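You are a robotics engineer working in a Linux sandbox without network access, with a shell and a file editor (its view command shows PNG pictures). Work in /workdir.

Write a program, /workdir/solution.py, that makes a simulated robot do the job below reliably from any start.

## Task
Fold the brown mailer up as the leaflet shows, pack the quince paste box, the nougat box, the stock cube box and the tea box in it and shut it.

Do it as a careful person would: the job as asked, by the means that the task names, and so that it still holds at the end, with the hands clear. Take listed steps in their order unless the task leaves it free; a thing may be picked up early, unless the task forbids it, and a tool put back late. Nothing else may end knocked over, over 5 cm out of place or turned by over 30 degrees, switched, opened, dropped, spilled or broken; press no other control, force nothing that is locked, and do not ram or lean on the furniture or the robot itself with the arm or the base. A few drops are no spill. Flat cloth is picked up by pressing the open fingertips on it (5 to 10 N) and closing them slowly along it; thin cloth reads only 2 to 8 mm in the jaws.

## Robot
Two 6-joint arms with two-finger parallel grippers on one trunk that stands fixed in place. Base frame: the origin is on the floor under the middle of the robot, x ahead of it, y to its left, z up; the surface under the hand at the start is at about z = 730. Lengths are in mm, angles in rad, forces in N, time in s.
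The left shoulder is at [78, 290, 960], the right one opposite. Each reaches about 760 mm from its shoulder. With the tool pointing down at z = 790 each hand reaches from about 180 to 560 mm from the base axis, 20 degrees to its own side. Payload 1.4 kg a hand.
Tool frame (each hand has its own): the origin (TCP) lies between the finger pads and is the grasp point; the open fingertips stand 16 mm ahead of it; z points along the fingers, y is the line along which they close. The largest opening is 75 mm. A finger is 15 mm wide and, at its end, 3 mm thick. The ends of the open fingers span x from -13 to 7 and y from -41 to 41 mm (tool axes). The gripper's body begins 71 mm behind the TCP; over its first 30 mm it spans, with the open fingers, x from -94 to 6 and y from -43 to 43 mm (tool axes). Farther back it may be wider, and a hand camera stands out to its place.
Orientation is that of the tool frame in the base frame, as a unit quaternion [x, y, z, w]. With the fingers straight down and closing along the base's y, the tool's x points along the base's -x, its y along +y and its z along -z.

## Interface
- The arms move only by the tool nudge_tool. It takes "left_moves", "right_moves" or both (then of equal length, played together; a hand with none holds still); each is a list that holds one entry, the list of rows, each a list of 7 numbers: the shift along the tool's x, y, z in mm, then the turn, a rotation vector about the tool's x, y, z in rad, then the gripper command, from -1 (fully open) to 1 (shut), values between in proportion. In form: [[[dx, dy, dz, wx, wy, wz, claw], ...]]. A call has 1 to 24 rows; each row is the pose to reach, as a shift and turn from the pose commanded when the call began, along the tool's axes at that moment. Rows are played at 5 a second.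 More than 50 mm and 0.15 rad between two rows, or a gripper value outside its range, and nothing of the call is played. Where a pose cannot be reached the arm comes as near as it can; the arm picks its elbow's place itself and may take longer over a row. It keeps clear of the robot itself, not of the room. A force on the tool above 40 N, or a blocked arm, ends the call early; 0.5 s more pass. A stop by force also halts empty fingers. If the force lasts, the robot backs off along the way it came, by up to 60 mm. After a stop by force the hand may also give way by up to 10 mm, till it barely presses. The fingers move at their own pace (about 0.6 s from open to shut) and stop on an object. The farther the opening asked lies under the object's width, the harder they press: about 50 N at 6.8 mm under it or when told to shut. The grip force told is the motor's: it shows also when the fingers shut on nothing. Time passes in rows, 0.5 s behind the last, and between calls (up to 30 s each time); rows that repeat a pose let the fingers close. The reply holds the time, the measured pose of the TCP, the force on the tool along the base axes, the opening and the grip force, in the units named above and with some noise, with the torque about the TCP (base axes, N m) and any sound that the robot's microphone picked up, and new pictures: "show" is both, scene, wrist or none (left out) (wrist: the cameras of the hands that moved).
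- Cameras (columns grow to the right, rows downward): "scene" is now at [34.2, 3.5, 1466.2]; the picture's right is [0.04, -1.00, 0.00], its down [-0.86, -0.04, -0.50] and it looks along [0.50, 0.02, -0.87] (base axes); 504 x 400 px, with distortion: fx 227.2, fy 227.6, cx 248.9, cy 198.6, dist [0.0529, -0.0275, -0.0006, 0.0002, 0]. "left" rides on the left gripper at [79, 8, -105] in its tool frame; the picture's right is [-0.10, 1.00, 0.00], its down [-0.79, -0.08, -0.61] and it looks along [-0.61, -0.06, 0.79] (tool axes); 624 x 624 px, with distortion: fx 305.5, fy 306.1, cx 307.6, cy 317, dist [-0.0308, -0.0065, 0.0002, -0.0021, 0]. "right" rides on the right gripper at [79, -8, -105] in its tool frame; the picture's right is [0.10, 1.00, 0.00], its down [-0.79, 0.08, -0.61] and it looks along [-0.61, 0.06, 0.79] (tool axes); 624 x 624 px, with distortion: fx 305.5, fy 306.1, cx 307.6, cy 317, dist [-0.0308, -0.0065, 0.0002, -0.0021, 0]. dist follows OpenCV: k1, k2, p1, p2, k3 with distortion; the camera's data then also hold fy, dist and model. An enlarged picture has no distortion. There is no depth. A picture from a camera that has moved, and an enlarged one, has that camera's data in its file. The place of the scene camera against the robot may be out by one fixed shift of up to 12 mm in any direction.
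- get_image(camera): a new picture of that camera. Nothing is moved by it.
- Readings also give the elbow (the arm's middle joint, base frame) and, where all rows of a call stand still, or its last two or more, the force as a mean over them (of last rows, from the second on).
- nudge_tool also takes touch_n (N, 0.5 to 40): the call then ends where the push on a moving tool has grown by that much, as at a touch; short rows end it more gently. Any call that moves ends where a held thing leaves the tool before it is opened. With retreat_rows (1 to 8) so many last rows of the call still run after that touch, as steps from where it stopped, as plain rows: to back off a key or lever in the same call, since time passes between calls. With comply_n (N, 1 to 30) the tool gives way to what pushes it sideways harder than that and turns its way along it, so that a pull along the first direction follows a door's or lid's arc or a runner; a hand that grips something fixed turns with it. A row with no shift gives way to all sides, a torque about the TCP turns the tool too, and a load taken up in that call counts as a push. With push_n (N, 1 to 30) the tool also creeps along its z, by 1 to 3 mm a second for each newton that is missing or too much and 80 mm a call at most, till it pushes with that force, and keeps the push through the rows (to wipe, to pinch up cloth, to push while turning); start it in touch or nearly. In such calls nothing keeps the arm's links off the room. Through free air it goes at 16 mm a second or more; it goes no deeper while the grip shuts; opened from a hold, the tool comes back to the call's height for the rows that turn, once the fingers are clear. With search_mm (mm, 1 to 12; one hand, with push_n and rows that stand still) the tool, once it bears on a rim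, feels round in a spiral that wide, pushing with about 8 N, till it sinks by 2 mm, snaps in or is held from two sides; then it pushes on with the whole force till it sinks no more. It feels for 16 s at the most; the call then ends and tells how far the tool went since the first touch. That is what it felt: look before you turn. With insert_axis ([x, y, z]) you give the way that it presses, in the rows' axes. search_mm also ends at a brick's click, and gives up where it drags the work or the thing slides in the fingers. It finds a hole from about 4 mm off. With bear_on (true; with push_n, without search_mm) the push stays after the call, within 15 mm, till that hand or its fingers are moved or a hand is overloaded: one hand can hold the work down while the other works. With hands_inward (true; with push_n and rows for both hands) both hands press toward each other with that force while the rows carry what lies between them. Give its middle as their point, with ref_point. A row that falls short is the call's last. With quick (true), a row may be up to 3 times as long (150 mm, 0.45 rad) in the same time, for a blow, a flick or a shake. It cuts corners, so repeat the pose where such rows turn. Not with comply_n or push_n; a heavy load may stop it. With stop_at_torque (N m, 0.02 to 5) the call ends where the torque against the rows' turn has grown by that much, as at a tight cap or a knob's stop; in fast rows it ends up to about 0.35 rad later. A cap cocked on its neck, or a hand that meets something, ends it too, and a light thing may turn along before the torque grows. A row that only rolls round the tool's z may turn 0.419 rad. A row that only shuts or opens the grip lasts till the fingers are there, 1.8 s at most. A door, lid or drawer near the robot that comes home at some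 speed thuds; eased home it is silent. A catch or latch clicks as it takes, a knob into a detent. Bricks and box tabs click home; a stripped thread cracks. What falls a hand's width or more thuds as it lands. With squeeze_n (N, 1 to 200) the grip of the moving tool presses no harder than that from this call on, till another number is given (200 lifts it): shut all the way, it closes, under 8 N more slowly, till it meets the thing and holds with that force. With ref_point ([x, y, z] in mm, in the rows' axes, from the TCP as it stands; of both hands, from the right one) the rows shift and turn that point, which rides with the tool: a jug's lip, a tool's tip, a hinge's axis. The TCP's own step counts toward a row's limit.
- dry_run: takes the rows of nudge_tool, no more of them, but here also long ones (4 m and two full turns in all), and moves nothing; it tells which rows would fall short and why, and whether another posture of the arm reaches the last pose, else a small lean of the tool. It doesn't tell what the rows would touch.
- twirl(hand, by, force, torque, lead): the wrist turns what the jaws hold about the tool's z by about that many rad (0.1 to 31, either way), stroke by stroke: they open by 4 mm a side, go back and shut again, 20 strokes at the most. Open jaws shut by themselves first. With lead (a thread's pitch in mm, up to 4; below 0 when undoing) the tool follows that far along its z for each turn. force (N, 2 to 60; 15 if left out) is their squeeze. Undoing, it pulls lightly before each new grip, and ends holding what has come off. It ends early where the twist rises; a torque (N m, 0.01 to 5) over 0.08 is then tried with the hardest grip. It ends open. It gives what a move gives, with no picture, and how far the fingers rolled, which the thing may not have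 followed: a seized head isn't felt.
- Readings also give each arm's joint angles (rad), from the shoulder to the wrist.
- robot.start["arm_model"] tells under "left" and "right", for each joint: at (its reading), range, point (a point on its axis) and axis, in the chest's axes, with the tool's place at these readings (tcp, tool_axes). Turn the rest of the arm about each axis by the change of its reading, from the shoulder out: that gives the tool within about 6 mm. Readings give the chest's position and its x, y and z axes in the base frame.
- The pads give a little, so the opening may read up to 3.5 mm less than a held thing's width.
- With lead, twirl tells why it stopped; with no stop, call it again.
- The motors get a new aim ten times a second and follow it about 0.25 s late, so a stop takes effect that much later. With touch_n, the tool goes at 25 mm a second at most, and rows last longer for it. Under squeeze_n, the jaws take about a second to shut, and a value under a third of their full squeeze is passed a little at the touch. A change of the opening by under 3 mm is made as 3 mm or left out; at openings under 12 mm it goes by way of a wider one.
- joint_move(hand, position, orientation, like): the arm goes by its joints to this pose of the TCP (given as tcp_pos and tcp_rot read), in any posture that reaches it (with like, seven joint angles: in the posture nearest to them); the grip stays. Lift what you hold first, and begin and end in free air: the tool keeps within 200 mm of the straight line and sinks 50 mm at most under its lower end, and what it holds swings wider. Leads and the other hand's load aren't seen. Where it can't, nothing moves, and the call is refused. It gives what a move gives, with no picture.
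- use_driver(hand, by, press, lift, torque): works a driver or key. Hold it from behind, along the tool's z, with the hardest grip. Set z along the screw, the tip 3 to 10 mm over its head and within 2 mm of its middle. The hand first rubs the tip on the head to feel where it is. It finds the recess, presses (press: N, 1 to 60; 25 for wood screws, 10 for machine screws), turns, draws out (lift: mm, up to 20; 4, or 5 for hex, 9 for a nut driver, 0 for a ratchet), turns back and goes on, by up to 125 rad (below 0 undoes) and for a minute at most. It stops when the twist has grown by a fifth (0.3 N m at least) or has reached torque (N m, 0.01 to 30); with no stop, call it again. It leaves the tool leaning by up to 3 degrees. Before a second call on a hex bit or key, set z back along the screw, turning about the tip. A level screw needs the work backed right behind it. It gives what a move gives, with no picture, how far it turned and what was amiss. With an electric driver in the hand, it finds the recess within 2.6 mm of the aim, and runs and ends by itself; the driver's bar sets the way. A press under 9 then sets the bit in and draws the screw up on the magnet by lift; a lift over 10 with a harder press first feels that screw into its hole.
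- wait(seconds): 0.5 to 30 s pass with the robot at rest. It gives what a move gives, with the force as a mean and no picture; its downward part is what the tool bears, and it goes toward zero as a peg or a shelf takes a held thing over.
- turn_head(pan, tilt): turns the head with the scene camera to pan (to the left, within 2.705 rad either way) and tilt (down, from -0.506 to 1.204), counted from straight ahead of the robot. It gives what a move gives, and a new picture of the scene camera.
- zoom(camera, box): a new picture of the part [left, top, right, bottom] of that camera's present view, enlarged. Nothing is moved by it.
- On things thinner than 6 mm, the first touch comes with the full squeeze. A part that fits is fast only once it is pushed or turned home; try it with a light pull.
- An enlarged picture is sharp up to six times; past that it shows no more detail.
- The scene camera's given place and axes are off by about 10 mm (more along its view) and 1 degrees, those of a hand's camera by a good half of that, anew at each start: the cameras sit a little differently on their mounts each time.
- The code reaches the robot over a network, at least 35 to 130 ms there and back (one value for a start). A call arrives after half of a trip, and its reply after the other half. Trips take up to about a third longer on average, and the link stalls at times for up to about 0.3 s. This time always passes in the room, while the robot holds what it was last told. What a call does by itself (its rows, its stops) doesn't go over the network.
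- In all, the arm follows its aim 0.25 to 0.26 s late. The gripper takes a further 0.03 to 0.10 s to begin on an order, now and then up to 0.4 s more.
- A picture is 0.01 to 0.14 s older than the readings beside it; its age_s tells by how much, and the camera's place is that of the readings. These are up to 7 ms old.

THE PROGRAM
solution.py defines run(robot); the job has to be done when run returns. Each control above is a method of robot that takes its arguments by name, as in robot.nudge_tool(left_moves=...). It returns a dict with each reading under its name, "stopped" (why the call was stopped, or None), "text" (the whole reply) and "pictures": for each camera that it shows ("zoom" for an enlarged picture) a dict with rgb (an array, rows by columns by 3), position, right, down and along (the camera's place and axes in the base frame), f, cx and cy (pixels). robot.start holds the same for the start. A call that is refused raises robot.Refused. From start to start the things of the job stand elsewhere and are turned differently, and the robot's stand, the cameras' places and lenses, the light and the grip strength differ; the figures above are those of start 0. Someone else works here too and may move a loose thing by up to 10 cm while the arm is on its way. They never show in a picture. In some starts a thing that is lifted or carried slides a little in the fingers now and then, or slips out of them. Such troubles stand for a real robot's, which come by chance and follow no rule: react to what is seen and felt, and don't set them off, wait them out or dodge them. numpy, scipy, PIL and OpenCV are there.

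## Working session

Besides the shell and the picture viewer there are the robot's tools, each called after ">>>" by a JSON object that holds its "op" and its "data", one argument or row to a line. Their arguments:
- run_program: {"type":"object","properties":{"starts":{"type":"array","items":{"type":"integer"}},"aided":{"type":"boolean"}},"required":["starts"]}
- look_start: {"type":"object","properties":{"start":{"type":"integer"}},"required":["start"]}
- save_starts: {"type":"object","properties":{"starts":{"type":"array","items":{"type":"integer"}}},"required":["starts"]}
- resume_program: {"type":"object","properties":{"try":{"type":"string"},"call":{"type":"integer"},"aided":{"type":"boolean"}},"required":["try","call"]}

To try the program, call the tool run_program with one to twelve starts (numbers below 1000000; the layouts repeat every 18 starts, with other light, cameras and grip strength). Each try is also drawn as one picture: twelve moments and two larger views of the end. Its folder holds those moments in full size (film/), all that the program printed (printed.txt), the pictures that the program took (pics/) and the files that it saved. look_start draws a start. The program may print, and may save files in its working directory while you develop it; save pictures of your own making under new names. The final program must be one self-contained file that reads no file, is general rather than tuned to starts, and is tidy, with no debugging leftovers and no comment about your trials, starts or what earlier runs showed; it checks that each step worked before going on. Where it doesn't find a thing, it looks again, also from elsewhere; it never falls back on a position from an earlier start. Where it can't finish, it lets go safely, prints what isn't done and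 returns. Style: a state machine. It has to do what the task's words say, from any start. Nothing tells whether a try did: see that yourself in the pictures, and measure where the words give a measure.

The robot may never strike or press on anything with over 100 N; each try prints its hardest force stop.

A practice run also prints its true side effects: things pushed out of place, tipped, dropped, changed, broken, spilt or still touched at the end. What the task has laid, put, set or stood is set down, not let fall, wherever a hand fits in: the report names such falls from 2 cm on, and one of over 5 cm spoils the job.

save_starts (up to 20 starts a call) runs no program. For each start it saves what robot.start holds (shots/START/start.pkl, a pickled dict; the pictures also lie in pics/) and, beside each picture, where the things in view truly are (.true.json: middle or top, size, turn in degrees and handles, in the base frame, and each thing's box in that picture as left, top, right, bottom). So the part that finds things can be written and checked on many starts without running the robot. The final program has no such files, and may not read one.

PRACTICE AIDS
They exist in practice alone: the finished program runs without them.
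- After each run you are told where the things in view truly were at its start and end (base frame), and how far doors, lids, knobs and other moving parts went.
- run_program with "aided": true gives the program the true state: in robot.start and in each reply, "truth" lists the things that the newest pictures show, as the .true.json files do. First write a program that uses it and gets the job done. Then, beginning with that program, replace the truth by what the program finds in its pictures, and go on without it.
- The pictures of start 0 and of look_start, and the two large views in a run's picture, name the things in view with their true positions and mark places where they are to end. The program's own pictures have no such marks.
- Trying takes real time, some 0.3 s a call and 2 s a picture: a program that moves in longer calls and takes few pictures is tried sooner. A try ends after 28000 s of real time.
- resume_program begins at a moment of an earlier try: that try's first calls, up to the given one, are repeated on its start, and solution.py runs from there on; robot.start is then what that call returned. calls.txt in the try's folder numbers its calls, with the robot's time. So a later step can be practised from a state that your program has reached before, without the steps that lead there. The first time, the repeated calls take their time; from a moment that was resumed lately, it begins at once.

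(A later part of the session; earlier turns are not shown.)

```bash
cd /workdir; ls; ls dev; wc -l dev/*.py | tail -80; cat dev/bd.sh dev/build.sh
```

```text
__pycache__
dev
pics
runs
shots
solution.py
start0
a_math.py
b_arm.py
bd.sh
build.sh
c_rig.py
d_view.py
e1.py
e2.py
e_blank.py
e_room.py
f_boxes.py
f_cal.py
g_job0.py
kin.py
lib.py
m1.py
m2.py
mklib.sh
mot0.py
old_e_blank.py
old_f_cal.py
r1.py
r10.py
r11.py
r2.py
r3.py
r4.py
r5.py
r6.py
r7.py
r8.py
r9.py
vis0.py
x1.py
x10.py
x11.py
x12.py
x13.py
x14.py
x15.py
x16.py
x17.py
x18.py
x19.py
x2.py
x20.py
x21.py
x22.py
x23.py
x24.py
x25.py
x26.py
x27.py
x28.py
x29.py
x3.py
x30.py
x31.py
x32.py
x33.py
x34.py
x35.py
x36.py
x37.py
x4.py
x5.py
x6.py
x7.py
x8.py
x9.py
y_close.py
y_pack.py
y_prim.py
y_prop.py
y_roll.py
y_shift.py
y_side.py
y_side2.py
y_side3.py
y_side4.py
z_dev.py
   103 dev/a_math.py
   143 dev/b_arm.py
   185 dev/c_rig.py
    73 dev/d_view.py
    13 dev/e1.py
    29 dev/e2.py
   191 dev/e_blank.py
    15 dev/e_room.py
    37 dev/f_boxes.py
    54 dev/f_cal.py
   106 dev/g_job0.py
    59 dev/kin.py
   753 dev/lib.py
    20 dev/m1.py
    17 dev/m2.py
    41 dev/mot0.py
   143 dev/old_e_blank.py
    54 dev/old_f_cal.py
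    19 dev/r1.py
    10 dev/r10.py
    15 dev/r11.py
    13 dev/r2.py
    16 dev/r3.py
     9 dev/r4.py
    11 dev/r5.py
    14 dev/r6.py
    15 dev/r7.py
    19 dev/r8.py
    14 dev/r9.py
    98 dev/vis0.py
    29 dev/x1.py
    25 dev/x10.py
    25 dev/x11.py
    21 dev/x12.py
    32 dev/x13.py
    27 dev/x14.py
    41 dev/x15.py
    27 dev/x16.py
    21 dev/x17.py
    30 dev/x18.py
    33 dev/x19.py
    24 dev/x2.py
    13 dev/x20.py
    17 dev/x21.py
    10 dev/x22.py
    45 dev/x23.py
    14 dev/x24.py
    10 dev/x25.py
    28 dev/x26.py
    28 dev/x27.py
    12 dev/x28.py
    13 dev/x29.py
    28 dev/x3.py
    13 dev/x30.py
    29 dev/x31.py
    19 dev/x32.py
    15 dev/x33.py
    13 dev/x34.py
    10 dev/x35.py
    10 dev/x36.py
    19 dev/x37.py
    42 dev/x4.py
    22 dev/x5.py
    26 dev/x6.py
    43 dev/x7.py
    35 dev/x8.py
    49 dev/x9.py
   238 dev/y_close.py
    34 dev/y_pack.py
    45 dev/y_prim.py
    19 dev/y_prop.py
    21 dev/y_roll.py
    19 dev/y_shift.py
    67 dev/y_side.py
    44 dev/y_side2.py
    34 dev/y_side3.py
    67 dev/y_side4.py
    78 dev/z_dev.py
  3853 total
sh build.sh g_job0.py z_dev.py y_roll.py y_side.py y_prop.py y_side2.py y_side3.py y_side4.py y_pack.py y_close.py "$@"
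cd /workdir/dev; cat a_math.py b_arm.py c_rig.py d_view.py e_blank.py e_room.py f_cal.py f_boxes.py "$@" > ../solution.py; python3 -m py_compile ../solution.py
```

```bash
cd /workdir/dev; cat a_math.py b_arm.py c_rig.py
```

```text
import math
import re

import cv2
import numpy as np
from scipy.ndimage import map_coordinates
from scipy.optimize import least_squares
from scipy.spatial.transform import Rotation

TABLE = 730.0
UP = np.array([0.0, 0.0, 1.0])
DOWN = np.diag([-1.0, 1.0, -1.0])
SIDE = {"left": 1, "right": -1}
OTHER = {"left": "right", "right": "left"}


# ---------------------------------------------------------------- geometry

def unit(v):
    v = np.asarray(v, float)
    return v / np.linalg.norm(v)


def rot(v):
    """Rotation matrix of a rotation vector."""
    return cv2.Rodrigues(np.array(v, float))[0]


def log(R):
    """Rotation vector of a rotation matrix."""
    w = np.array([R[2, 1] - R[1, 2], R[0, 2] - R[2, 0], R[1, 0] - R[0, 1]]) / 2
    s, c = math.sqrt(w @ w), (R[0, 0] + R[1, 1] + R[2, 2] - 1) / 2
    if c < -0.9:
        return Rotation.from_matrix(R).as_rotvec()
    return w if s < 1e-9 else w * (math.atan2(s, c) / s)


def pose(R=None, p=(0, 0, 0)):
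    T = np.eye(4)
    if R is not None:
        T[:3, :3] = R
    T[:3, 3] = p
    return T


def inv(T):
    return pose(T[:3, :3].T, -T[:3, :3].T @ T[:3, 3])


def carry(T, P):
    return np.asarray(P, float) @ T[:3, :3].T + T[:3, 3]


def twist(x):
    return pose(rot(x[3:]), x[:3])


def hinge(point, axis, angle):
    R = rot(axis * angle)
    return pose(R, point - R @ point)


def shifted(T, d):
    return pose(T[:3, :3], T[:3, 3] + d)


def blend(A, B, t):
    return pose(rot(log(B[:3, :3] @ A[:3, :3].T) * t) @ A[:3, :3], A[:3, 3] * (1 - t) + B[:3, 3] * t)


def gap(A, B):
    """Distance and angle between two poses."""
    return np.linalg.norm(A[:3, 3] - B[:3, 3]), np.linalg.norm(log(A[:3, :3].T @ B[:3, :3]))


def axes(z, x=None, y=None):
    """Orientation with this z axis and, as nearly as possible, this x or y axis."""
    z = unit(z)
    if x is None:
        x = np.cross(y, z)
    x = unit(x - z * np.dot(x, z))
    return np.c_[x, np.cross(z, x), z]


def flat_pose(x, y, yaw, z):
    return pose(rot([0, 0, yaw]), (x, y, z))


def yaw_of(T):
    return math.atan2(T[1, 0], T[0, 0])


def wrap(a):
    return (a + math.pi) % (2 * math.pi) - math.pi


def cosd(a):
    return math.cos(math.radians(a))


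def sind(a):
    return math.sin(math.radians(a))


# ---------------------------------------------------------------- one arm

JOINTS = [0, 1, 3, 4, 5, 6]
REST = np.array([0, 0, np.pi / 2, 0, np.pi / 2, 0])
LINK_MASS = np.array([0.15, 1.47, 0.98, 0.46, 0.35, 0.75])
LINK_CENTRE = np.array([[10, 0, 21], [20, 0, 173], [150, 0, 359], [325, 0, 411], [350, 0, 365], [430, 0, 361.0]])
FLEX = np.radians([0, 0.08, 0, 0.52, 0.9, 0])       # give of each joint under gravity, per N m
STIFFNESS = np.array([80, 80, 80, 10, 10, 10.0])    # of the motors, in N m per rad
FRICTION = np.radians([0.18, 0.55, 0.42, 0.32, 0.42, 0.3])   # how far each joint trails its aim
TRIM = np.array([0.02, 0.02, 0.02, 0.06, 0.06, 0.04])        # the most that is added to it for a shortfall


def read_pose(reply, hand):
    return pose(Rotation.from_quat(reply[hand + "_tcp_rot"]).as_matrix(), reply[hand + "_tcp_pos"])


def camera_pose(picture):
    return pose(np.c_[unit(picture["right"]), unit(picture["down"]), unit(picture["along"])], picture["position"])


class Arm:
    """Kinematics of an arm as its motors read it, and as it truly is once calibrated."""

    def __init__(self, hand, start):
        self.hand, self.side = hand, SIDE[hand]
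        model = start["arm_model"][hand]
        chest = pose(np.array(start["chest axes"]).T.round(), np.round(start["chest position"]))
        at = np.array(model["at"])[JOINTS]
        self.low, self.high = np.array(model["range"])[JOINTS].T
        self.points = carry(chest, np.array(model["point"])[JOINTS])
        self.axes = np.array([unit(a) for a in np.array(model["axis"])[JOINTS]])
        self.tip = chest @ pose(axes(model["tool_axes"][2], x=np.array(model["tool_axes"][0])), model["tcp"])
        links = self.links(2 * REST - at)
        self.points = np.array([carry(L, p) for L, p in zip(links, self.points)])
        self.axes = np.array([(L[:3, :3] @ a).round() for L, a in zip(links, self.axes)])
        self.tip = links[-1] @ self.tip
        self.tip[:3, :3] = self.tip[:3, :3].round()
        self.root = pose(None, self.points[0])
        self.mount = inv(self.nominal(at)) @ camera_pose(start["pictures"][hand])
        self.set_errors(np.zeros(22))
        self.q = at                                 # the joints as wanted
        self.aim = read_pose(start, hand)           # the pose last commanded
        self.lead = np.zeros(6)                     # the way each joint last went, -1 to 1
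        self.force = np.zeros(6)                    # the force and moment that the fingertips are to exert
        self.trim = np.zeros(6)                     # what is added to the joints' aims for a lasting shortfall
        self.sent = at                              # the joints last aimed at, friction aside
        self.opening = float(np.clip(start[hand + "_gripper_width"], 0, 75))

    def set_errors(self, x):
        self.errors = np.array(x)
        self.base = self.root @ twist(x[0:6]) @ inv(self.root)
        self.offset = np.r_[0, x[6:10], 0]
        self.flange = twist(x[10:16])
        self.lens = self.mount @ twist(x[16:22])

    def links(self, q):
        T, out = np.eye(4), []
        for point, axis, angle in zip(self.points, self.axes, q - REST):
            T = T @ hinge(point, axis, angle)
            out.append(T)
        return out

    def nominal(self, q):
        return self.links(q)[-1] @ self.tip

    def sag(self, q):
        L = np.array(self.links(q))
        R, t = L[:, :3, :3], L[:, :3, 3]
        centre = np.einsum("nij,nj->ni", R, LINK_CENTRE + self.points[0]) + t
        point, axis = np.einsum("nij,nj->ni", R, self.points) + t, np.einsum("nij,nj->ni", R, self.axes)
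        weight = LINK_MASS * 9.81e-3
        lever = np.cumsum((centre * weight[:, None])[::-1], 0)[::-1] - point * np.cumsum(weight[::-1])[::-1, None]
        return FLEX * (axis[:, 1] * lever[:, 0] - axis[:, 0] * lever[:, 1])

    def tool(self, q=None):
        q = self.q if q is None else q
        return self.base @ self.nominal(q + self.offset + self.sag(q)) @ self.flange

    def jacobian(self, L, at):
        axis = np.einsum("nij,nj->ni", L[:, :3, :3], self.axes)
        point = np.einsum("nij,nj->ni", L[:, :3, :3], self.points) + L[:, :3, 3]
        return np.cross(axis, at - point).T, axis.T

    def strain(self, q, force):
        """How far the joints have to be aimed past q for the fingertips to exert this force (N) and moment (N mm)."""
        if not force.any():
            return np.zeros(6)
        L = np.array(self.links(q))
        return np.vstack(self.jacobian(L, carry(L[-1] @ self.tip, (0, 0, 16)))).T @ force / 1000 / STIFFNESS

    def descend(self, goal, q, steps=40):
        """Joints that bring the nominal chain to the goal, and the miss in mm."""
        scale = np.array([1, 1, 1, 200, 200, 200.0])
        for _ in range(steps):
            L = np.array(self.links(q))
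            T = L[-1] @ self.tip
            miss = np.r_[goal[:3, 3] - T[:3, 3], log(goal[:3, :3] @ T[:3, :3].T)] * scale
            if np.abs(miss).max() < 0.02:
                break
            J = np.vstack(self.jacobian(L, T[:3, 3])) * scale[:, None]
            step = np.linalg.solve(J.T @ J + 20 * np.eye(6), J.T @ miss)
            q = np.clip(q + step * min(1, 0.4 / np.abs(step).max()), self.low + 0.03, self.high - 0.03)
        return q, np.linalg.norm(miss)

    def solve(self, T, q=None):
        """Joint readings at which the tool truly has the pose T, and the miss in mm."""
        goal = inv(self.base) @ T @ inv(self.flange)
        if q is None:
            wrist = carry(goal, (-44, 0, -166)) - self.points[0]
            turn = -self.side * math.atan2(wrist[1], wrist[0])
            q = np.array([turn, 0.6, 1.5, 0.6, 1.57, 0])
            q[5] = min(np.linspace(-1.8, 1.8, 5), key=lambda r: gap(self.nominal(np.r_[q[:5], r]), goal)[1])
        else:
            q = q + self.offset
        bent, miss = self.descend(goal, q)
        q = bent - self.offset - self.sag(bent - self.offset)
        return q, miss + 200 * np.abs(q - np.clip(q, self.low + 0.02, self.high - 0.02)).sum()

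    def balls(self, q, opening):
        """Balls (x, y, z, radius) that stand for the hand, its camera, the wrist and the forearm."""
        L = [self.base @ T for T in self.links(q + self.offset)]
        tool, w = L[5] @ self.tip @ self.flange, opening / 2
        finger = [(0, 1, 12, 5), (-6, 3, 0, 10), (-14, 6, -18, 14), (-10, 12, -45, 17), (-45, 12, -45, 17), (-78, 13, -56, 16)]
        hand = [(x, s * (y + w), z, r) for x, y, z, r in finger for s in (1, -1)]
        hand += [(x, y, -76, 20) for x in (-10, -44, -78) for y in (-29, 0, 29)]
        hand += [(-44, 0, z, 33) for z in (-105, -135, -170)] + [(x, 0, -105, 8) for x in (5, 25, 45, 62)]
        hand = np.array(hand + [(79, 8 * self.side, -105, 18)], float)
        elbow, wrist, knuckle = carry(L[2], self.points[2]), carry(L[2], self.points[3]), self.points[4]
        rest = [(*carry(L[3], knuckle + UP * h), 38) for h in (0, 28)] + [(*wrist, 48)]
        rest += [(*carry(L[3], knuckle + (-40, 0, -10)), 38)] + [(*(wrist + (elbow - wrist) * t), 48) for t in (0.25, 0.5, 0.75)]
        return np.r_[np.c_[carry(tool, hand[:, :3]), hand[:, 3]], rest]

    def read_joints(self, reply):
        """The joints in a reply, refined by the more finely given poses of the tool and its camera."""
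        q = np.array(reply[self.hand + "_joint angles"])[JOINTS]
        T = self.nominal(q)
        T[:3, 3] = reply[self.hand + "_tcp_pos"]
        picture = reply.get("pictures", {}).get(self.hand)
        if picture:
            T[:3, :3] = camera_pose(picture)[:3, :3] @ self.mount[:3, :3].T
        return self.descend(T, q, 3)[0]


# ---------------------------------------------------------------- both arms

class Trouble(Exception):
    """A step did not go as planned."""


def body_room(balls):
    """Clearance of the balls from the plate that carries the arms."""
    outside = np.c_[balls[:, 0] - 160, np.abs(balls[:, 2] - 842) - 12].clip(0)
    return (np.linalg.norm(outside, axis=1) - balls[:, 3]).min()


def room_between(a, b):
    return (np.linalg.norm(a[:, None, :3] - b[None, :, :3], axis=2) - a[:, None, 3] - b[None, :, 3]).min()


def wrench(force):
    """A force, with or without a moment, as six numbers."""
    return np.r_[force, np.zeros(6 - len(force))]


def row_of(start, aim, opening):
    step = inv(start) @ aim
    return [*step[:3, 3].tolist(), *log(step[:3, :3]).tolist(), 1 - opening / 37.5]


class Track:
    """A motion of one hand under construction: rows of joint readings, finger opening and fingertip force."""

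    def __init__(self, arm):
        self.arm, self.rows = arm, []
        self.q, self.opening, self.force = arm.q, arm.opening, arm.force

    def add(self, q, opening=None, force=None):
        self.q = q
        self.opening = self.opening if opening is None else opening
        self.force = self.force if force is None else wrench(force)
        self.rows.append((self.q, self.opening, self.force))
        return self

    def hold(self, rows=1, opening=None):
        for _ in range(rows):
            self.add(self.q, opening)
        return self

    def press(self, force, rows=3):
        """Changes the force evenly, staying in place."""
        for f in np.linspace(self.force, wrench(force), rows + 1)[1:]:
            self.add(self.q, force=f)
        return self

    def line(self, *poses, step=30.0, turn=0.11, opening=None, force=None):
        """Straight lines through the poses; the opening and the force change evenly along the first one."""
        for B in poses:
            A, first = self.arm.tool(self.q), np.r_[self.opening, self.force]
            last = np.r_[self.opening if opening is None else opening, self.force if force is None else wrench(force)]
            distance, angle = gap(A, B)
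            n = max(1, math.ceil(max(distance / step, angle / turn) - 1e-3))
            for i in range(1, n + 1):
                q, miss = self.arm.solve(blend(A, B, i / n), self.q)
                if miss > 3:
                    raise Trouble(f"the {self.arm.hand} hand cannot reach {B[:3, 3].round()}")
                now = first + (last - first) * i / n
                self.add(q, now[0], now[1:])
        return self

    def swing(self, goal, opening=None):
        """A move joint by joint to a pose or to joint readings."""
        if np.shape(goal) == (4, 4):
            T = goal
            goal, miss = self.arm.solve(T)
            if miss > 3:
                raise Trouble(f"the {self.arm.hand} hand cannot reach {T[:3, 3].round()}")
        first = self.q
        tools = [self.arm.nominal(first + (goal - first) * t) for t in np.linspace(0, 1, 9)]
        pace = max(max(d / 38, a / 0.115) for d, a in (gap(A, B) for A, B in zip(tools, tools[1:])))
        n = max(1, math.ceil(8 * max(pace, np.abs(goal - first).max() / 8 / 0.2)))
        for i in range(1, n + 1):
            self.add(first + (goal - first) * i / n, opening)
        return self


class Rig:
    """Sends tracks to the robot, making up for joint friction, and takes pictures."""

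    clicks = slips = 0

    def __init__(self, robot):
        self.robot, self.reply = robot, robot.start
        self.arms = {hand: Arm(hand, robot.start) for hand in SIDE}
        self.scene = {k: v for k, v in robot.start["pictures"]["scene"].items() if k != "rgb"}
        self.size = robot.start["pictures"]["scene"]["rgb"].shape[1::-1]
        self.eye = camera_pose(self.scene)

    def track(self, hand):
        return Track(self.arms[hand])

    def play(self, *tracks, show=None):
        """Plays the tracks together; raises Trouble where a call is stopped by force or falls short."""
        tracks = [t for t in tracks if t.rows]
        sent = {hand: arm.aim for hand, arm in self.arms.items()}
        rows = self.aims(tracks)
        while rows:
            part = self.in_steps(sent, rows)
            moves = {hand + "_moves": [[row_of(sent[hand], *row[hand]) for row, _ in part]] for hand in rows[0]}
            rows = rows[part[-1][1]:]
            self.reply = self.robot.nudge_tool(**moves, **({"show": show} if show and not rows else {}))
            sent.update({hand: aim for hand, (aim, _) in part[-1][0].items()})
            stopped, text = self.reply["stopped"], self.reply["text"]
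            self.clicks += sum(line.count("click") for line in text.split("\n") if line.startswith("heard"))
            if stopped and "held thing" in stopped and self.slips < 40:
                self.slips += 1
                done = int(re.search(r"row (\d+)", stopped).group(1))
                still = {hand: (arm.aim, arm.opening) for hand, arm in self.arms.items()}
                rows = [{**still, **row} for row in [row for row, _ in part[min(done, len(part) - 1):]] + rows]
                sent = {hand: read_pose(self.reply, hand) for hand in SIDE}
            elif stopped or "out of reach" in text:
                for hand in SIDE if stopped else moves:
                    self.take_over(self.arms[hand.split("_")[0]])
                raise Trouble("a move was cut short: " + (stopped or "a pose was out of reach"))
        return self.reply

    @staticmethod
    def in_steps(sent, rows):
        """The first rows cut into steps that a row may take, each with the number of rows done by it."""
        part, before = [], sent
        for done, row in enumerate(rows):
            n = math.ceil(max(max(d / 48, a / 0.143, 1) for d, a in (gap(before[hand], row[hand][0]) for hand in row)))
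            part += [({hand: (blend(before[hand], aim, j / n), w) for hand, (aim, w) in row.items()}, done + (j == n))
                     for j in range(1, n + 1)]
            before = {hand: aim for hand, (aim, _) in row.items()}
        return part[:24]

    @staticmethod
    def aims(tracks):
        """Row by row, the pose and opening to command for each hand."""
        rows = []
        for i in range(max((len(t.rows) for t in tracks), default=0)):
            for track in tracks:
                arm = track.arm
                arm.q, arm.opening, arm.force = track.rows[min(i, len(track.rows) - 1)]
                q = arm.q + arm.strain(arm.q, arm.force) + arm.trim
                arm.lead = np.clip(arm.lead + (q - arm.sent) / (0.5 * FRICTION), -1, 1)
                arm.sent, arm.aim = q, arm.nominal(q + FRICTION * arm.lead)
            rows.append({t.arm.hand: (t.arm.aim, t.arm.opening) for t in tracks})
        return rows

    def take_over(self, arm):
        """Goes on from where the arm reads to be."""
        arm.q, arm.aim = arm.read_joints(self.reply), read_pose(self.reply, arm.hand)
        arm.sent, arm.lead, arm.force, arm.trim = arm.q, np.zeros(6), np.zeros(6), np.zeros(6)

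    def correct(self, hand, gain=0.7):
        """From the next row on, aims the joints past their goals by a share of what they last fell short."""
        arm = self.arms[hand]
        arm.trim = np.clip(arm.trim + gain * (arm.q - arm.read_joints(self.reply)), -TRIM, TRIM)

    def where(self, hand):
        """The true pose of the tool by the last readings."""
        arm = self.arms[hand]
        return arm.tool(arm.read_joints(self.reply))

    def lag(self, hand):
        """How far the tool is from where it is wanted."""
        return self.where(hand)[:3, 3] - self.arms[hand].tool()[:3, 3]

    def look(self, points, margin=20.0):
        """An enlarged scene picture that holds these points."""
        corners = np.concatenate([np.reshape(points, (-1, 3)) + d for d in np.r_[np.eye(3), -np.eye(3)] * margin])
        xy = project(self.scene, self.eye, corners)
        size = np.array(self.size, float)
        half = size / 2 * np.clip((np.ptp(xy, axis=0) / size).max(), 1 / 6, 1)
        middle = np.clip((xy.min(0) + xy.max(0)) / 2, half, size - half)
        box = np.r_[middle - half, middle + half].round().astype(int).tolist()
        balls = np.concatenate([arm.balls(arm.q, arm.opening) for arm in self.arms.values()])
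        return View(self.robot.zoom(camera="scene", box=box)["pictures"]["zoom"], self.eye, balls)

    def hand_view(self, hand):
        """The picture of that hand's camera in the last reply."""
        arm = self.arms[hand]
        view = View(self.reply["pictures"][hand], self.where(hand) @ arm.lens)
        view.joints = arm.read_joints(self.reply)
        return view
```

```bash
cd /workdir/dev; cat d_view.py e_blank.py e_room.py f_cal.py f_boxes.py
```

```text
# ---------------------------------------------------------------- pictures

TINTS = {"card": (0.20, 0.305), "quince paste box": (0.54, 0.13), "nougat box": (-0.16, -0.25),
         "stock cube box": (0.25, 1.0), "tea box": (-0.26, 0.32)}   # log red/green, log green/blue against the table


def project(lens, camera, P):
    X = (np.asarray(P, float) - camera[:3, 3]) @ camera[:3, :3]
    z = np.maximum(X[..., 2], 5)
    x, y = X[..., 0] / z, X[..., 1] / z
    if lens.get("dist") is not None:
        k1, k2, p1, p2, k3 = lens["dist"]
        r = np.minimum(x * x + y * y, 2.5)
        g = 1 + r * (k1 + r * (k2 + r * k3))
        x, y = x * g + 2 * p1 * x * y + p2 * (r + 2 * x * x), y * g + p1 * (r + 2 * y * y) + 2 * p2 * x * y
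    return np.stack([x * lens["f"] + lens["cx"], y * lens.get("fy", lens["f"]) + lens["cy"]], -1)


def sample(image, xy):
    return map_coordinates(image, [xy[..., 1], xy[..., 0]], order=1, mode="nearest")


class View:
    """A picture with the true pose of its camera."""

    def __init__(self, picture, camera, balls=np.zeros((0, 4))):
        self.lens = {k: picture[k] for k in ("f", "fy", "cx", "cy", "dist") if k in picture}
        self.rgb, self.camera, self.balls = picture["rgb"], camera, balls
        self.height, self.width = self.rgb.shape[:2]
        smooth = cv2.GaussianBlur(self.rgb.astype("f4"), (0, 0), 0.7)
        self.grey, self.warmth = smooth.mean(2), smooth[..., 0] - smooth[..., 2]
        logs = np.log(smooth + 4)
        self.chroma = logs[..., :2] - logs[..., 1:]
        self.white = None

    def project(self, P, camera=None):
        return project(self.lens, self.camera if camera is None else camera, P)

    def inside(self, xy, border=3):
        x, y = xy[..., 0], xy[..., 1]
        return (x > border) & (x < self.width - 1 - border) & (y > border) & (y < self.height - 1 - border)

    def in_sight(self, P):
        """Which of the points are neither behind an arm nor seen close beside one."""
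        eye = self.camera[:3, 3]
        rays, to = P - eye, self.balls[:, :3] - eye
        rays /= np.linalg.norm(rays, axis=1)[:, None]
        return ((to * to).sum(1) - (rays @ to.T) ** 2 > (self.balls[:, 3] + 5) ** 2).all(1)

    def balance(self):
        """The tint of the table: that of the commonest colourless, not too dark pixels."""
        if self.white is None:
            chroma = self.chroma[::3, ::3][self.grey[::3, ::3] > 0.6 * np.median(self.grey)]
            chroma = chroma[chroma.sum(1) < np.percentile(chroma.sum(1), 8) + 0.25]
            self.white = np.median(chroma, 0)
        return self.white

    def likeness(self, tint):
        """Per pixel, 1 for this tint and 0 for colourless or other tints."""
        tint, chroma = np.array(tint, "f4"), self.chroma - self.balance()
        size = np.linalg.norm(tint)
        along = chroma @ tint / size ** 2
        across = np.abs(chroma[..., 0] * tint[1] - chroma[..., 1] * tint[0]) / size
        return (np.clip((along - 0.35) / 0.3, 0, 1) * np.clip((2.1 - along) / 0.3, 0, 1)
                * np.clip((0.10 + 0.12 * size - across) / 0.05, 0, 1)).astype("f4")

    def from_above(self, image, x, y, z):
        """The image laid on a level plane; rows follow x and columns y."""
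        X, Y = np.meshgrid(x, y, indexing="ij")
        xy = self.project(np.stack([X, Y, np.full(X.shape, z)], -1)).astype("f4")
        return cv2.remap(image, xy[..., 0], xy[..., 1], cv2.INTER_LINEAR)


# ---------------------------------------------------------------- the mailer

HALF = 1.4                                          # half the thickness of the card


def mirror(points, u=1, v=1):
    return [(a * u, b * v) for a, b in points]


def make_panels():
    """name: (parent, point on the crease, crease axis, outline), with u to the right and v toward the lid."""
    ear = [(95, 59.5), (143.5, 59.5), (147.2, 63.2), (147.2, 95.2), (122.3, 109.3), (95, 110.8)]
    wing = [(87.5, 116.5), (95.5, 117.8), (103.3, 121.5), (109.8, 126.8), (119.5, 137.4), (127.5, 149),
            (135.2, 163.6), (135.2, 200.5), (87.5, 216.8)]
    tuck = [(82.5, 223.3), (82.5, 253), (81.2, 260.5), (75.2, 269), (68.4, 273), (60, 274.6)]
    front = [(95, -56.5), (95, -112.9), (10.8, -112.9), (8.8, -106.8), (4, -102.5)]
    outer = [(98.2, 56.5), (104, 57.9), (155.4, 57.9)]
    top = [(155.4, 53.6), (162.2, 53.6)]
    inner = [(162.2, 53.6), (217, 50.6), (217, 40.3), (219.9, 38), (219.9, 20.5), (217, 18.3)]
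    panels = {
        "base": (None, None, None, [(-98.2, -56.5), (98.2, -56.5), (98.2, 56.5), (-98.2, 56.5)]),
        "front": ("base", (0, -56.5), (-1, 0), front + mirror(front, -1)[::-1]),
        "back": ("base", (0, 56.5), (1, 0), [(-95, 56.5), (95, 56.5), (95, 113.8), (-95, 113.8)]),
        "lid": ("back", (0, 113.8), (1, 0), [(-87.5, 113.8), (87.5, 113.8), (87.5, 223.3), (-87.5, 223.3)]),
        "tuck": ("lid", (0, 223.3), (1, 0), tuck + mirror(tuck, -1)[::-1])}
    for hand, side in SIDE.items():
        s = -side
        panels[hand + " front ear"] = ("front", (95 * s, 0), (0, -s), mirror(ear, s, -1))
        panels[hand + " back ear"] = ("back", (95 * s, 0), (0, -s), mirror(ear, s))
        panels[hand + " wing"] = ("lid", (87.1 * s, 0), (0, -s), mirror(wing, s))
        parent = "base"
        for name, half in ((" outer", outer), (" top", top), (" inner", inner)):
            panels[hand + name] = (parent, (half[0][0] * s, 0), (0, -s), mirror(half, s) + mirror(half, s, -1)[::-1])
            parent = hand + name
    return panels


PANELS = make_panels()


def panel_poses(base, angles):
    """For each panel, the transform from the flat blank to the room; angles in degrees."""
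    poses = {"base": base}
    for name, (parent, point, axis, _) in PANELS.items():
        if parent:
            fold = hinge(np.r_[point, 0.0], np.r_[axis, 0.0], math.radians(angles.get(name, 0)))
            poses[name] = poses[parent] @ fold
    return poses


def make_edges():
    """Points along the edges of both faces of all panels: the panel's number, the point and the edge's direction."""
    found = []
    for k, (_, _, _, outline) in enumerate(PANELS.values()):
        for a, b in zip(np.array(outline, float), np.roll(outline, -1, 0)):
            length = np.linalg.norm(b - a)
            t, count = (b - a) / length, int(length / 4) * (length >= 5)
            found += [(k, *a + t * (1.5 + (i + 0.5) / count * (length - 3)), w, *t, 0) for i in range(count) for w in (HALF, -HALF)]
    found = np.array(found)
    return found[:, 0].astype(int), found[:, 1:4], found[:, 4:]


EDGE_PANEL, EDGE_POINT, EDGE_WAY = make_edges()
BLANK_MIDDLE = np.array([0.0, 60.0])


def edge_points(poses, chosen=slice(None), along=0.0):
    T = np.array(list(poses.values()))[EDGE_PANEL[chosen]]
    return np.einsum("nij,nj->ni", T[:, :3, :3], EDGE_POINT[chosen] + along * EDGE_WAY[chosen]) + T[:, :3, 3]


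def draw_mailer(view, camera, poses):
    """Where the mailer would show in the picture: a mask of twice the picture's size."""
    mask = np.zeros((2 * view.height, 2 * view.width), "u1")
    for name, T in poses.items():
        outline = np.array(PANELS[name][3], float)
        faces = [view.project(carry(T, np.c_[outline, np.full(len(outline), w)]), camera) for w in (HALF, -HALF)]
        a, b = [((2 * face + 0.5).clip(-4000, 4000) * 8).round().astype("i4") for face in faces]
        for shape in [a, b, *np.stack([a, b, np.roll(b, 1, 0), np.roll(a, 1, 0)], 1)]:
            cv2.fillPoly(mask, [shape], 1, shift=3)
    return mask


def covered(mask, xy):
    x, y = np.moveaxis((2 * xy + 0.5).round().astype(int), -1, 0)
    return mask[y.clip(0, len(mask) - 1), x.clip(0, mask.shape[1] - 1)] > 0


def expected_rim(view, camera, poses):
    """The edge points that should stand out against the room: their numbers, pixels and outward directions."""
    P = edge_points(poses)
    at = view.project(P, camera)
    t = view.project(edge_points(poses, along=1.0), camera) - at
    n = np.c_[t[:, 1], -t[:, 0]] / (np.linalg.norm(t, axis=1)[:, None] + 1e-9)
    mask = draw_mailer(view, camera, poses)
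    n[covered(mask, at + 4 * n)] *= -1
    good = ~np.any([covered(mask, at + d * n) for d in (1.2, 3, 6, 9)], 0) & covered(mask, at - 3 * n)
    twin = np.arange(len(at)) ^ 1
    good &= ~(good[twin] & (((at[twin] - at) * n).sum(1) > 0))
    good &= view.inside(at) & ((P - camera[:3, 3]) @ camera[:3, 2] > 20) & view.in_sight(P)
    return np.flatnonzero(good), at[good], n[good]


def find_rim(view, camera, poses, reach):
    """Where the mailer's rim shows within reach pixels of its expected place, and how many points were looked for."""
    chosen, at, n = expected_rim(view, camera, poses)
    s = np.arange(-reach - 3, reach + 3.01, 0.5)
    profile = sample(view.warmth, at[:, None] + s[None, :, None] * n[:, None])
    fall, s = profile[:, :-4] - profile[:, 4:], s[2:-2]
    k = np.argmax((fall * (1 - 0.3 * (s / (reach + 2)) ** 2))[:, 4:-4], 1) + 4
    i, around = np.arange(len(at)), np.arange(-4, 5)
    weight = np.clip(fall[i[:, None], k[:, None] + around] - 0.4 * fall[i, k][:, None], 1e-6, None)
    edge = at + (s[k] + (weight * around * 0.5).sum(1) / weight.sum(1))[:, None] * n
    card, beside = sample(view.grey, edge - 3 * n), sample(view.grey, edge + 3 * n)
    good = view.inside(edge) & (fall[i, k] > 0.1 * card + 3) & (beside > 0.55 * card)
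    return (chosen[good], edge[good], n[good]), len(chosen)


def rim_misses(view, camera, poses, rim):
    chosen, edge, n = rim
    return ((view.project(edge_points(poses, chosen), camera) - edge) * n).sum(1)


def fit_rim(view, model, spread, reaches):
    """Fits model(x) -> (camera, panel poses) to the rim, x being expected within spread of zero.

    Gives x, the rim found and its share of the rim looked for."""
    x = np.zeros(len(spread))
    for reach in reaches:
        rim, wanted = find_rim(view, *model(x), reach)
        if len(rim[0]) < 25:
            return x, tuple(part[:0] for part in rim), 0.0
        x = least_squares(lambda x: np.r_[rim_misses(view, *model(x), rim), x / spread * reach / 8], x,
                          loss="cauchy", f_scale=reach / 6, x_scale=spread, max_nfev=12).x
    good = np.abs(rim_misses(view, *model(x), rim)) < 1.2
    return x, tuple(part[good] for part in rim), good.sum() / wanted


def blank_mask(points_per_mm, centre, size, yaw=0.0):
    """The flat blank turned by yaw about a point of it that lies mid-picture; rows follow x."""
    mask = np.zeros((size, size), "u1")
    for _, _, _, outline in PANELS.values():
        xy = (np.array(outline) - centre) @ rot([0, 0, yaw])[:2, :2].T * points_per_mm + size // 2
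        cv2.fillPoly(mask, [xy[:, ::-1].round().astype("i4")], 1)
    return mask


def spot_blank(view):
    """The rough pose of the flat blank, searched for over the whole table, and how well it matches."""
    x, y = np.arange(-200, 1100, 5.0), np.arange(-900, 900, 5.0)
    card = view.from_above(view.likeness(TINTS["card"]), x, y, TABLE + 2 * HALF)
    best = (-1e9,)
    for yaw in np.radians(np.arange(0, 360, 4)):
        mask = blank_mask(0.2, BLANK_MIDDLE, 111, yaw)
        pattern = (2.0 * mask - cv2.dilate(mask, np.ones((11, 11), "u1"))).astype("f4")
        _, score, _, (j, i) = cv2.minMaxLoc(cv2.matchTemplate(card, pattern, cv2.TM_CCORR))
        best = max(best, (score / mask.sum(), x[i + 55], y[j + 55], yaw))
    return flat_pose(*best[1:], TABLE + HALF) @ pose(None, (*-BLANK_MIDDLE, 0)), best[0]


def moved(base, x):
    return base @ flat_pose(*x, 0)


def fit_mailer(view, base, angles, loose=(), reaches=(14, 8, 4, 3)):
    """The exact pose of the mailer near this one, with the angles of the loose panels, and the share of its rim seen."""
    def state(x):
        return moved(base, x[:3]), {**angles, **{name: angles.get(name, 0) + d for name, d in zip(loose, x[3:])}}

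    x, _, share = fit_rim(view, lambda x: (view.camera, panel_poses(*state(x))), np.r_[30, 30, 0.2, [10] * len(loose)], reaches)
    return *state(x), share


def spot_mailer(view, base, angles):
    """The rough pose of the partly folded mailer within about 130 mm and 40 degrees of this one."""
    card = cv2.resize(view.likeness(TINTS["card"]), None, fx=0.25, fy=0.25, interpolation=cv2.INTER_AREA)
    for turns, reach in ((np.arange(-40, 41, 8), 130), (np.arange(-8, 9, 2), 30)):
        middle = edge_points(panel_poses(base, angles)).mean(0)
        scale = (view.project(middle + np.eye(3)[:2]) - view.project(middle)).T / 4      # pixels per mm along x and y
        border, best = int(reach * np.abs(scale).max()) + 1, (-np.inf,)
        padded = cv2.copyMakeBorder(card, *[border] * 4, cv2.BORDER_CONSTANT, value=0)
        for turn in turns:
            turned = hinge(middle, UP, math.radians(turn)) @ base
            mask = draw_mailer(view, view.camera, panel_poses(turned, angles)).astype("f4")
            mask = cv2.resize(mask, card.shape[::-1], interpolation=cv2.INTER_AREA)
            pattern = 2 * mask - cv2.dilate(mask, np.ones((9, 9), "u1"))
            _, score, _, at = cv2.minMaxLoc(cv2.matchTemplate(padded, pattern, cv2.TM_CCORR))
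            best = max(best, (score / (mask.sum() + 1), turn, at, turned), key=lambda found: found[0])
        base = shifted(best[3], np.r_[np.linalg.solve(scale, np.subtract(best[2], border)), 0])
    return base


def room_to_panels(balls, poses):
    """For each panel, its clearance from the balls."""
    rooms = {}
    for name, T in poses.items():
        P, a = carry(inv(T), balls[:, :3]), np.array(PANELS[name][3], float)
        edge, to = np.roll(a, -1, 0) - a, P[:, None, :2] - a
        along = np.clip((to * edge).sum(2) / (edge * edge).sum(1), 0, 1)
        beside = np.linalg.norm(to - along[..., None] * edge, axis=2).min(1)
        turn = edge[:, 0] * to[..., 1] - edge[:, 1] * to[..., 0]
        crossing = ((to[..., 1] >= 0) != (to[..., 1] >= edge[:, 1])) & (turn * edge[:, 1] > 0)
        beside[crossing.sum(1) % 2 == 1] = 0
        rooms[name] = (np.hypot(beside, P[:, 2]) - balls[:, 3]).min() - HALF
    return rooms

# ---------------------------------------------------------------- calibration on the flat blank

ERROR_SPREAD = np.r_[15, 15, 8, np.radians([0.7, 1.2, 1.2]), np.radians([1.5, 1.5, 3, 1.5]),
                     2, 2, 2, np.radians([0.7, 0.7, 2.5]), 5, 5, 9, np.radians([0.5, 0.5, 0.5])]
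OPEN_TIPS = np.array([[5.0, -38.8, 16.0], [5.0, 38.8, 16.0]])


def settle_eye(view, base):
    """The scene camera's pose and the blank's that agree with the picture and with the table's height."""
    spread = np.r_[8, 8, 14, np.radians([0.8, 0.8, 0.8]), 60, 60, 0.5]
    x, _, share = fit_rim(view, lambda x: (view.camera @ twist(x[:6]), panel_poses(moved(base, x[6:]), {})), spread, (16, 10, 6, 4, 3, 3))
    return view.camera @ twist(x[:6]), moved(base, x[6:]), share


def find_tips(arm, views):
    """The pixels of the two open fingertips, which stay dark in all of a hand's pictures."""
    brightest = np.max([v.grey for v in views], 0)
    tips = []
    for guess in project(views[0].lens, arm.mount, OPEN_TIPS):
        x, y = (guess - 25).round().astype(int)
        window = cv2.resize(brightest[y:y + 50, x:x + 50], None, fx=4, fy=4, interpolation=cv2.INTER_CUBIC)
        dark = np.percentile(window, 5)
        _, labels, stats, _ = cv2.connectedComponentsWithStats((window < dark + 0.35 * (np.median(window) - dark)).astype("u1"))
        rows, columns = np.nonzero(labels == 1 + np.argmax(stats[1:, cv2.CC_STAT_AREA]))
        top = rows < rows.min() + 8
        tips.append(np.array([x, y]) + (np.array([columns[top].mean(), rows.min()]) + 0.5) / 4 - 0.5)
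    return np.array(tips)


def calibrate(arm, views):
    """Fits the arm's errors to hand pictures of the flat blank; each view has its joints and the blank's pose."""
    tips, used = find_tips(arm, views), []

    def misses(x):
        arm.set_errors(x)
        parts = [rim_misses(v, arm.tool(v.joints) @ arm.lens, v.poses, v.rim) * 6 / math.sqrt(len(v.rim[0])) for v in used]
        tip_miss = project(views[0].lens, arm.lens, OPEN_TIPS) - tips
        return np.concatenate([*parts, tip_miss.ravel() * 3, x / ERROR_SPREAD])

    spread = np.r_[15, 15, 15, 0.06, 0.06, 0.06]
    for _ in range(2):
        for view in views:
            if view in used:
                continue
            camera = arm.tool(view.joints) @ arm.lens
            reaches = (20, 12, 8, 4, 3) if len(used) > 1 else (50, 35, 25, 15, 8, 4, 3)
            view.rim = fit_rim(view, lambda x: (camera @ twist(x), view.poses), spread, reaches)[1]
            if len(view.rim[0]) > 90:
                used.append(view)
                arm.set_errors(least_squares(misses, arm.errors, x_scale=ERROR_SPREAD, max_nfev=6).x)
    worst = max((np.std(rim_misses(v, arm.tool(v.joints) @ arm.lens, v.poses, v.rim)) for v in used), default=9)
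    return len(used), worst



# ---------------------------------------------------------------- the small boxes

BOXES = {"quince paste box": (80, 52, 19), "tea box": (72, 54, 19), "nougat box": (110, 36, 18), "stock cube box": (74, 50, 18)}


def spot_box(view, name):
    """Roughly where a box of that colour lies, or None."""
    x, y = np.arange(100, 900, 4.0), np.arange(-700, 700, 4.0)
    share = cv2.blur(view.from_above(view.likeness(TINTS[name]), x, y, TABLE + 12), (9, 9))
    _, best, _, (j, i) = cv2.minMaxLoc(share)
    return np.array([x[i], y[j], TABLE]) if best > 0.3 else None


def fit_box(view, name, near):
    """The pose of the middle of the box that lies flat on the level of this point, close to it, or None."""
    length, width, height = BOXES[name]
    x, y, top = near[0] + np.arange(-110, 110.0), near[1] + np.arange(-110, 110.0), near[2] + height
    mask = (view.from_above(view.likeness(TINTS[name]), x, y, top) > 0.5).astype("u1")
    mask = cv2.morphologyEx(cv2.morphologyEx(mask, cv2.MORPH_OPEN, np.ones((3, 3))), cv2.MORPH_CLOSE, np.ones((11, 11)))
    outlines = cv2.findContours(mask, cv2.RETR_EXTERNAL, cv2.CHAIN_APPROX_SIMPLE)[0]
    if not outlines:
        return None
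    hull = cv2.convexHull(max(outlines, key=cv2.contourArea))[:, 0, ::-1] + np.array([x[0], y[0]])
    eye = view.camera[:3, 3]
    flank = (eye[:2] - hull.mean(0)) * height / (eye[2] - near[2])       # where the foot shows, from the top
    best = (np.inf,)
    for yaw in np.radians(np.arange(0, 180, 0.5)):
        R = rot([0, 0, yaw])[:2, :2]
        local, lean = hull @ R, flank @ R
        low, high = local.min(0) - lean.clip(None, 0), local.max(0) - lean.clip(0)
        best = min(best, (np.abs(high - low + 1 - (length, width)).sum() + np.prod(high - low) / 50, yaw, *R @ (low + high) / 2, *high - low + 1))
    _, yaw, cx, cy, *size = best
    if np.abs(np.subtract(size, (length, width))).max() > 7:
        return None
    return flat_pose(cx, cy, yaw, near[2] + height / 2)
```

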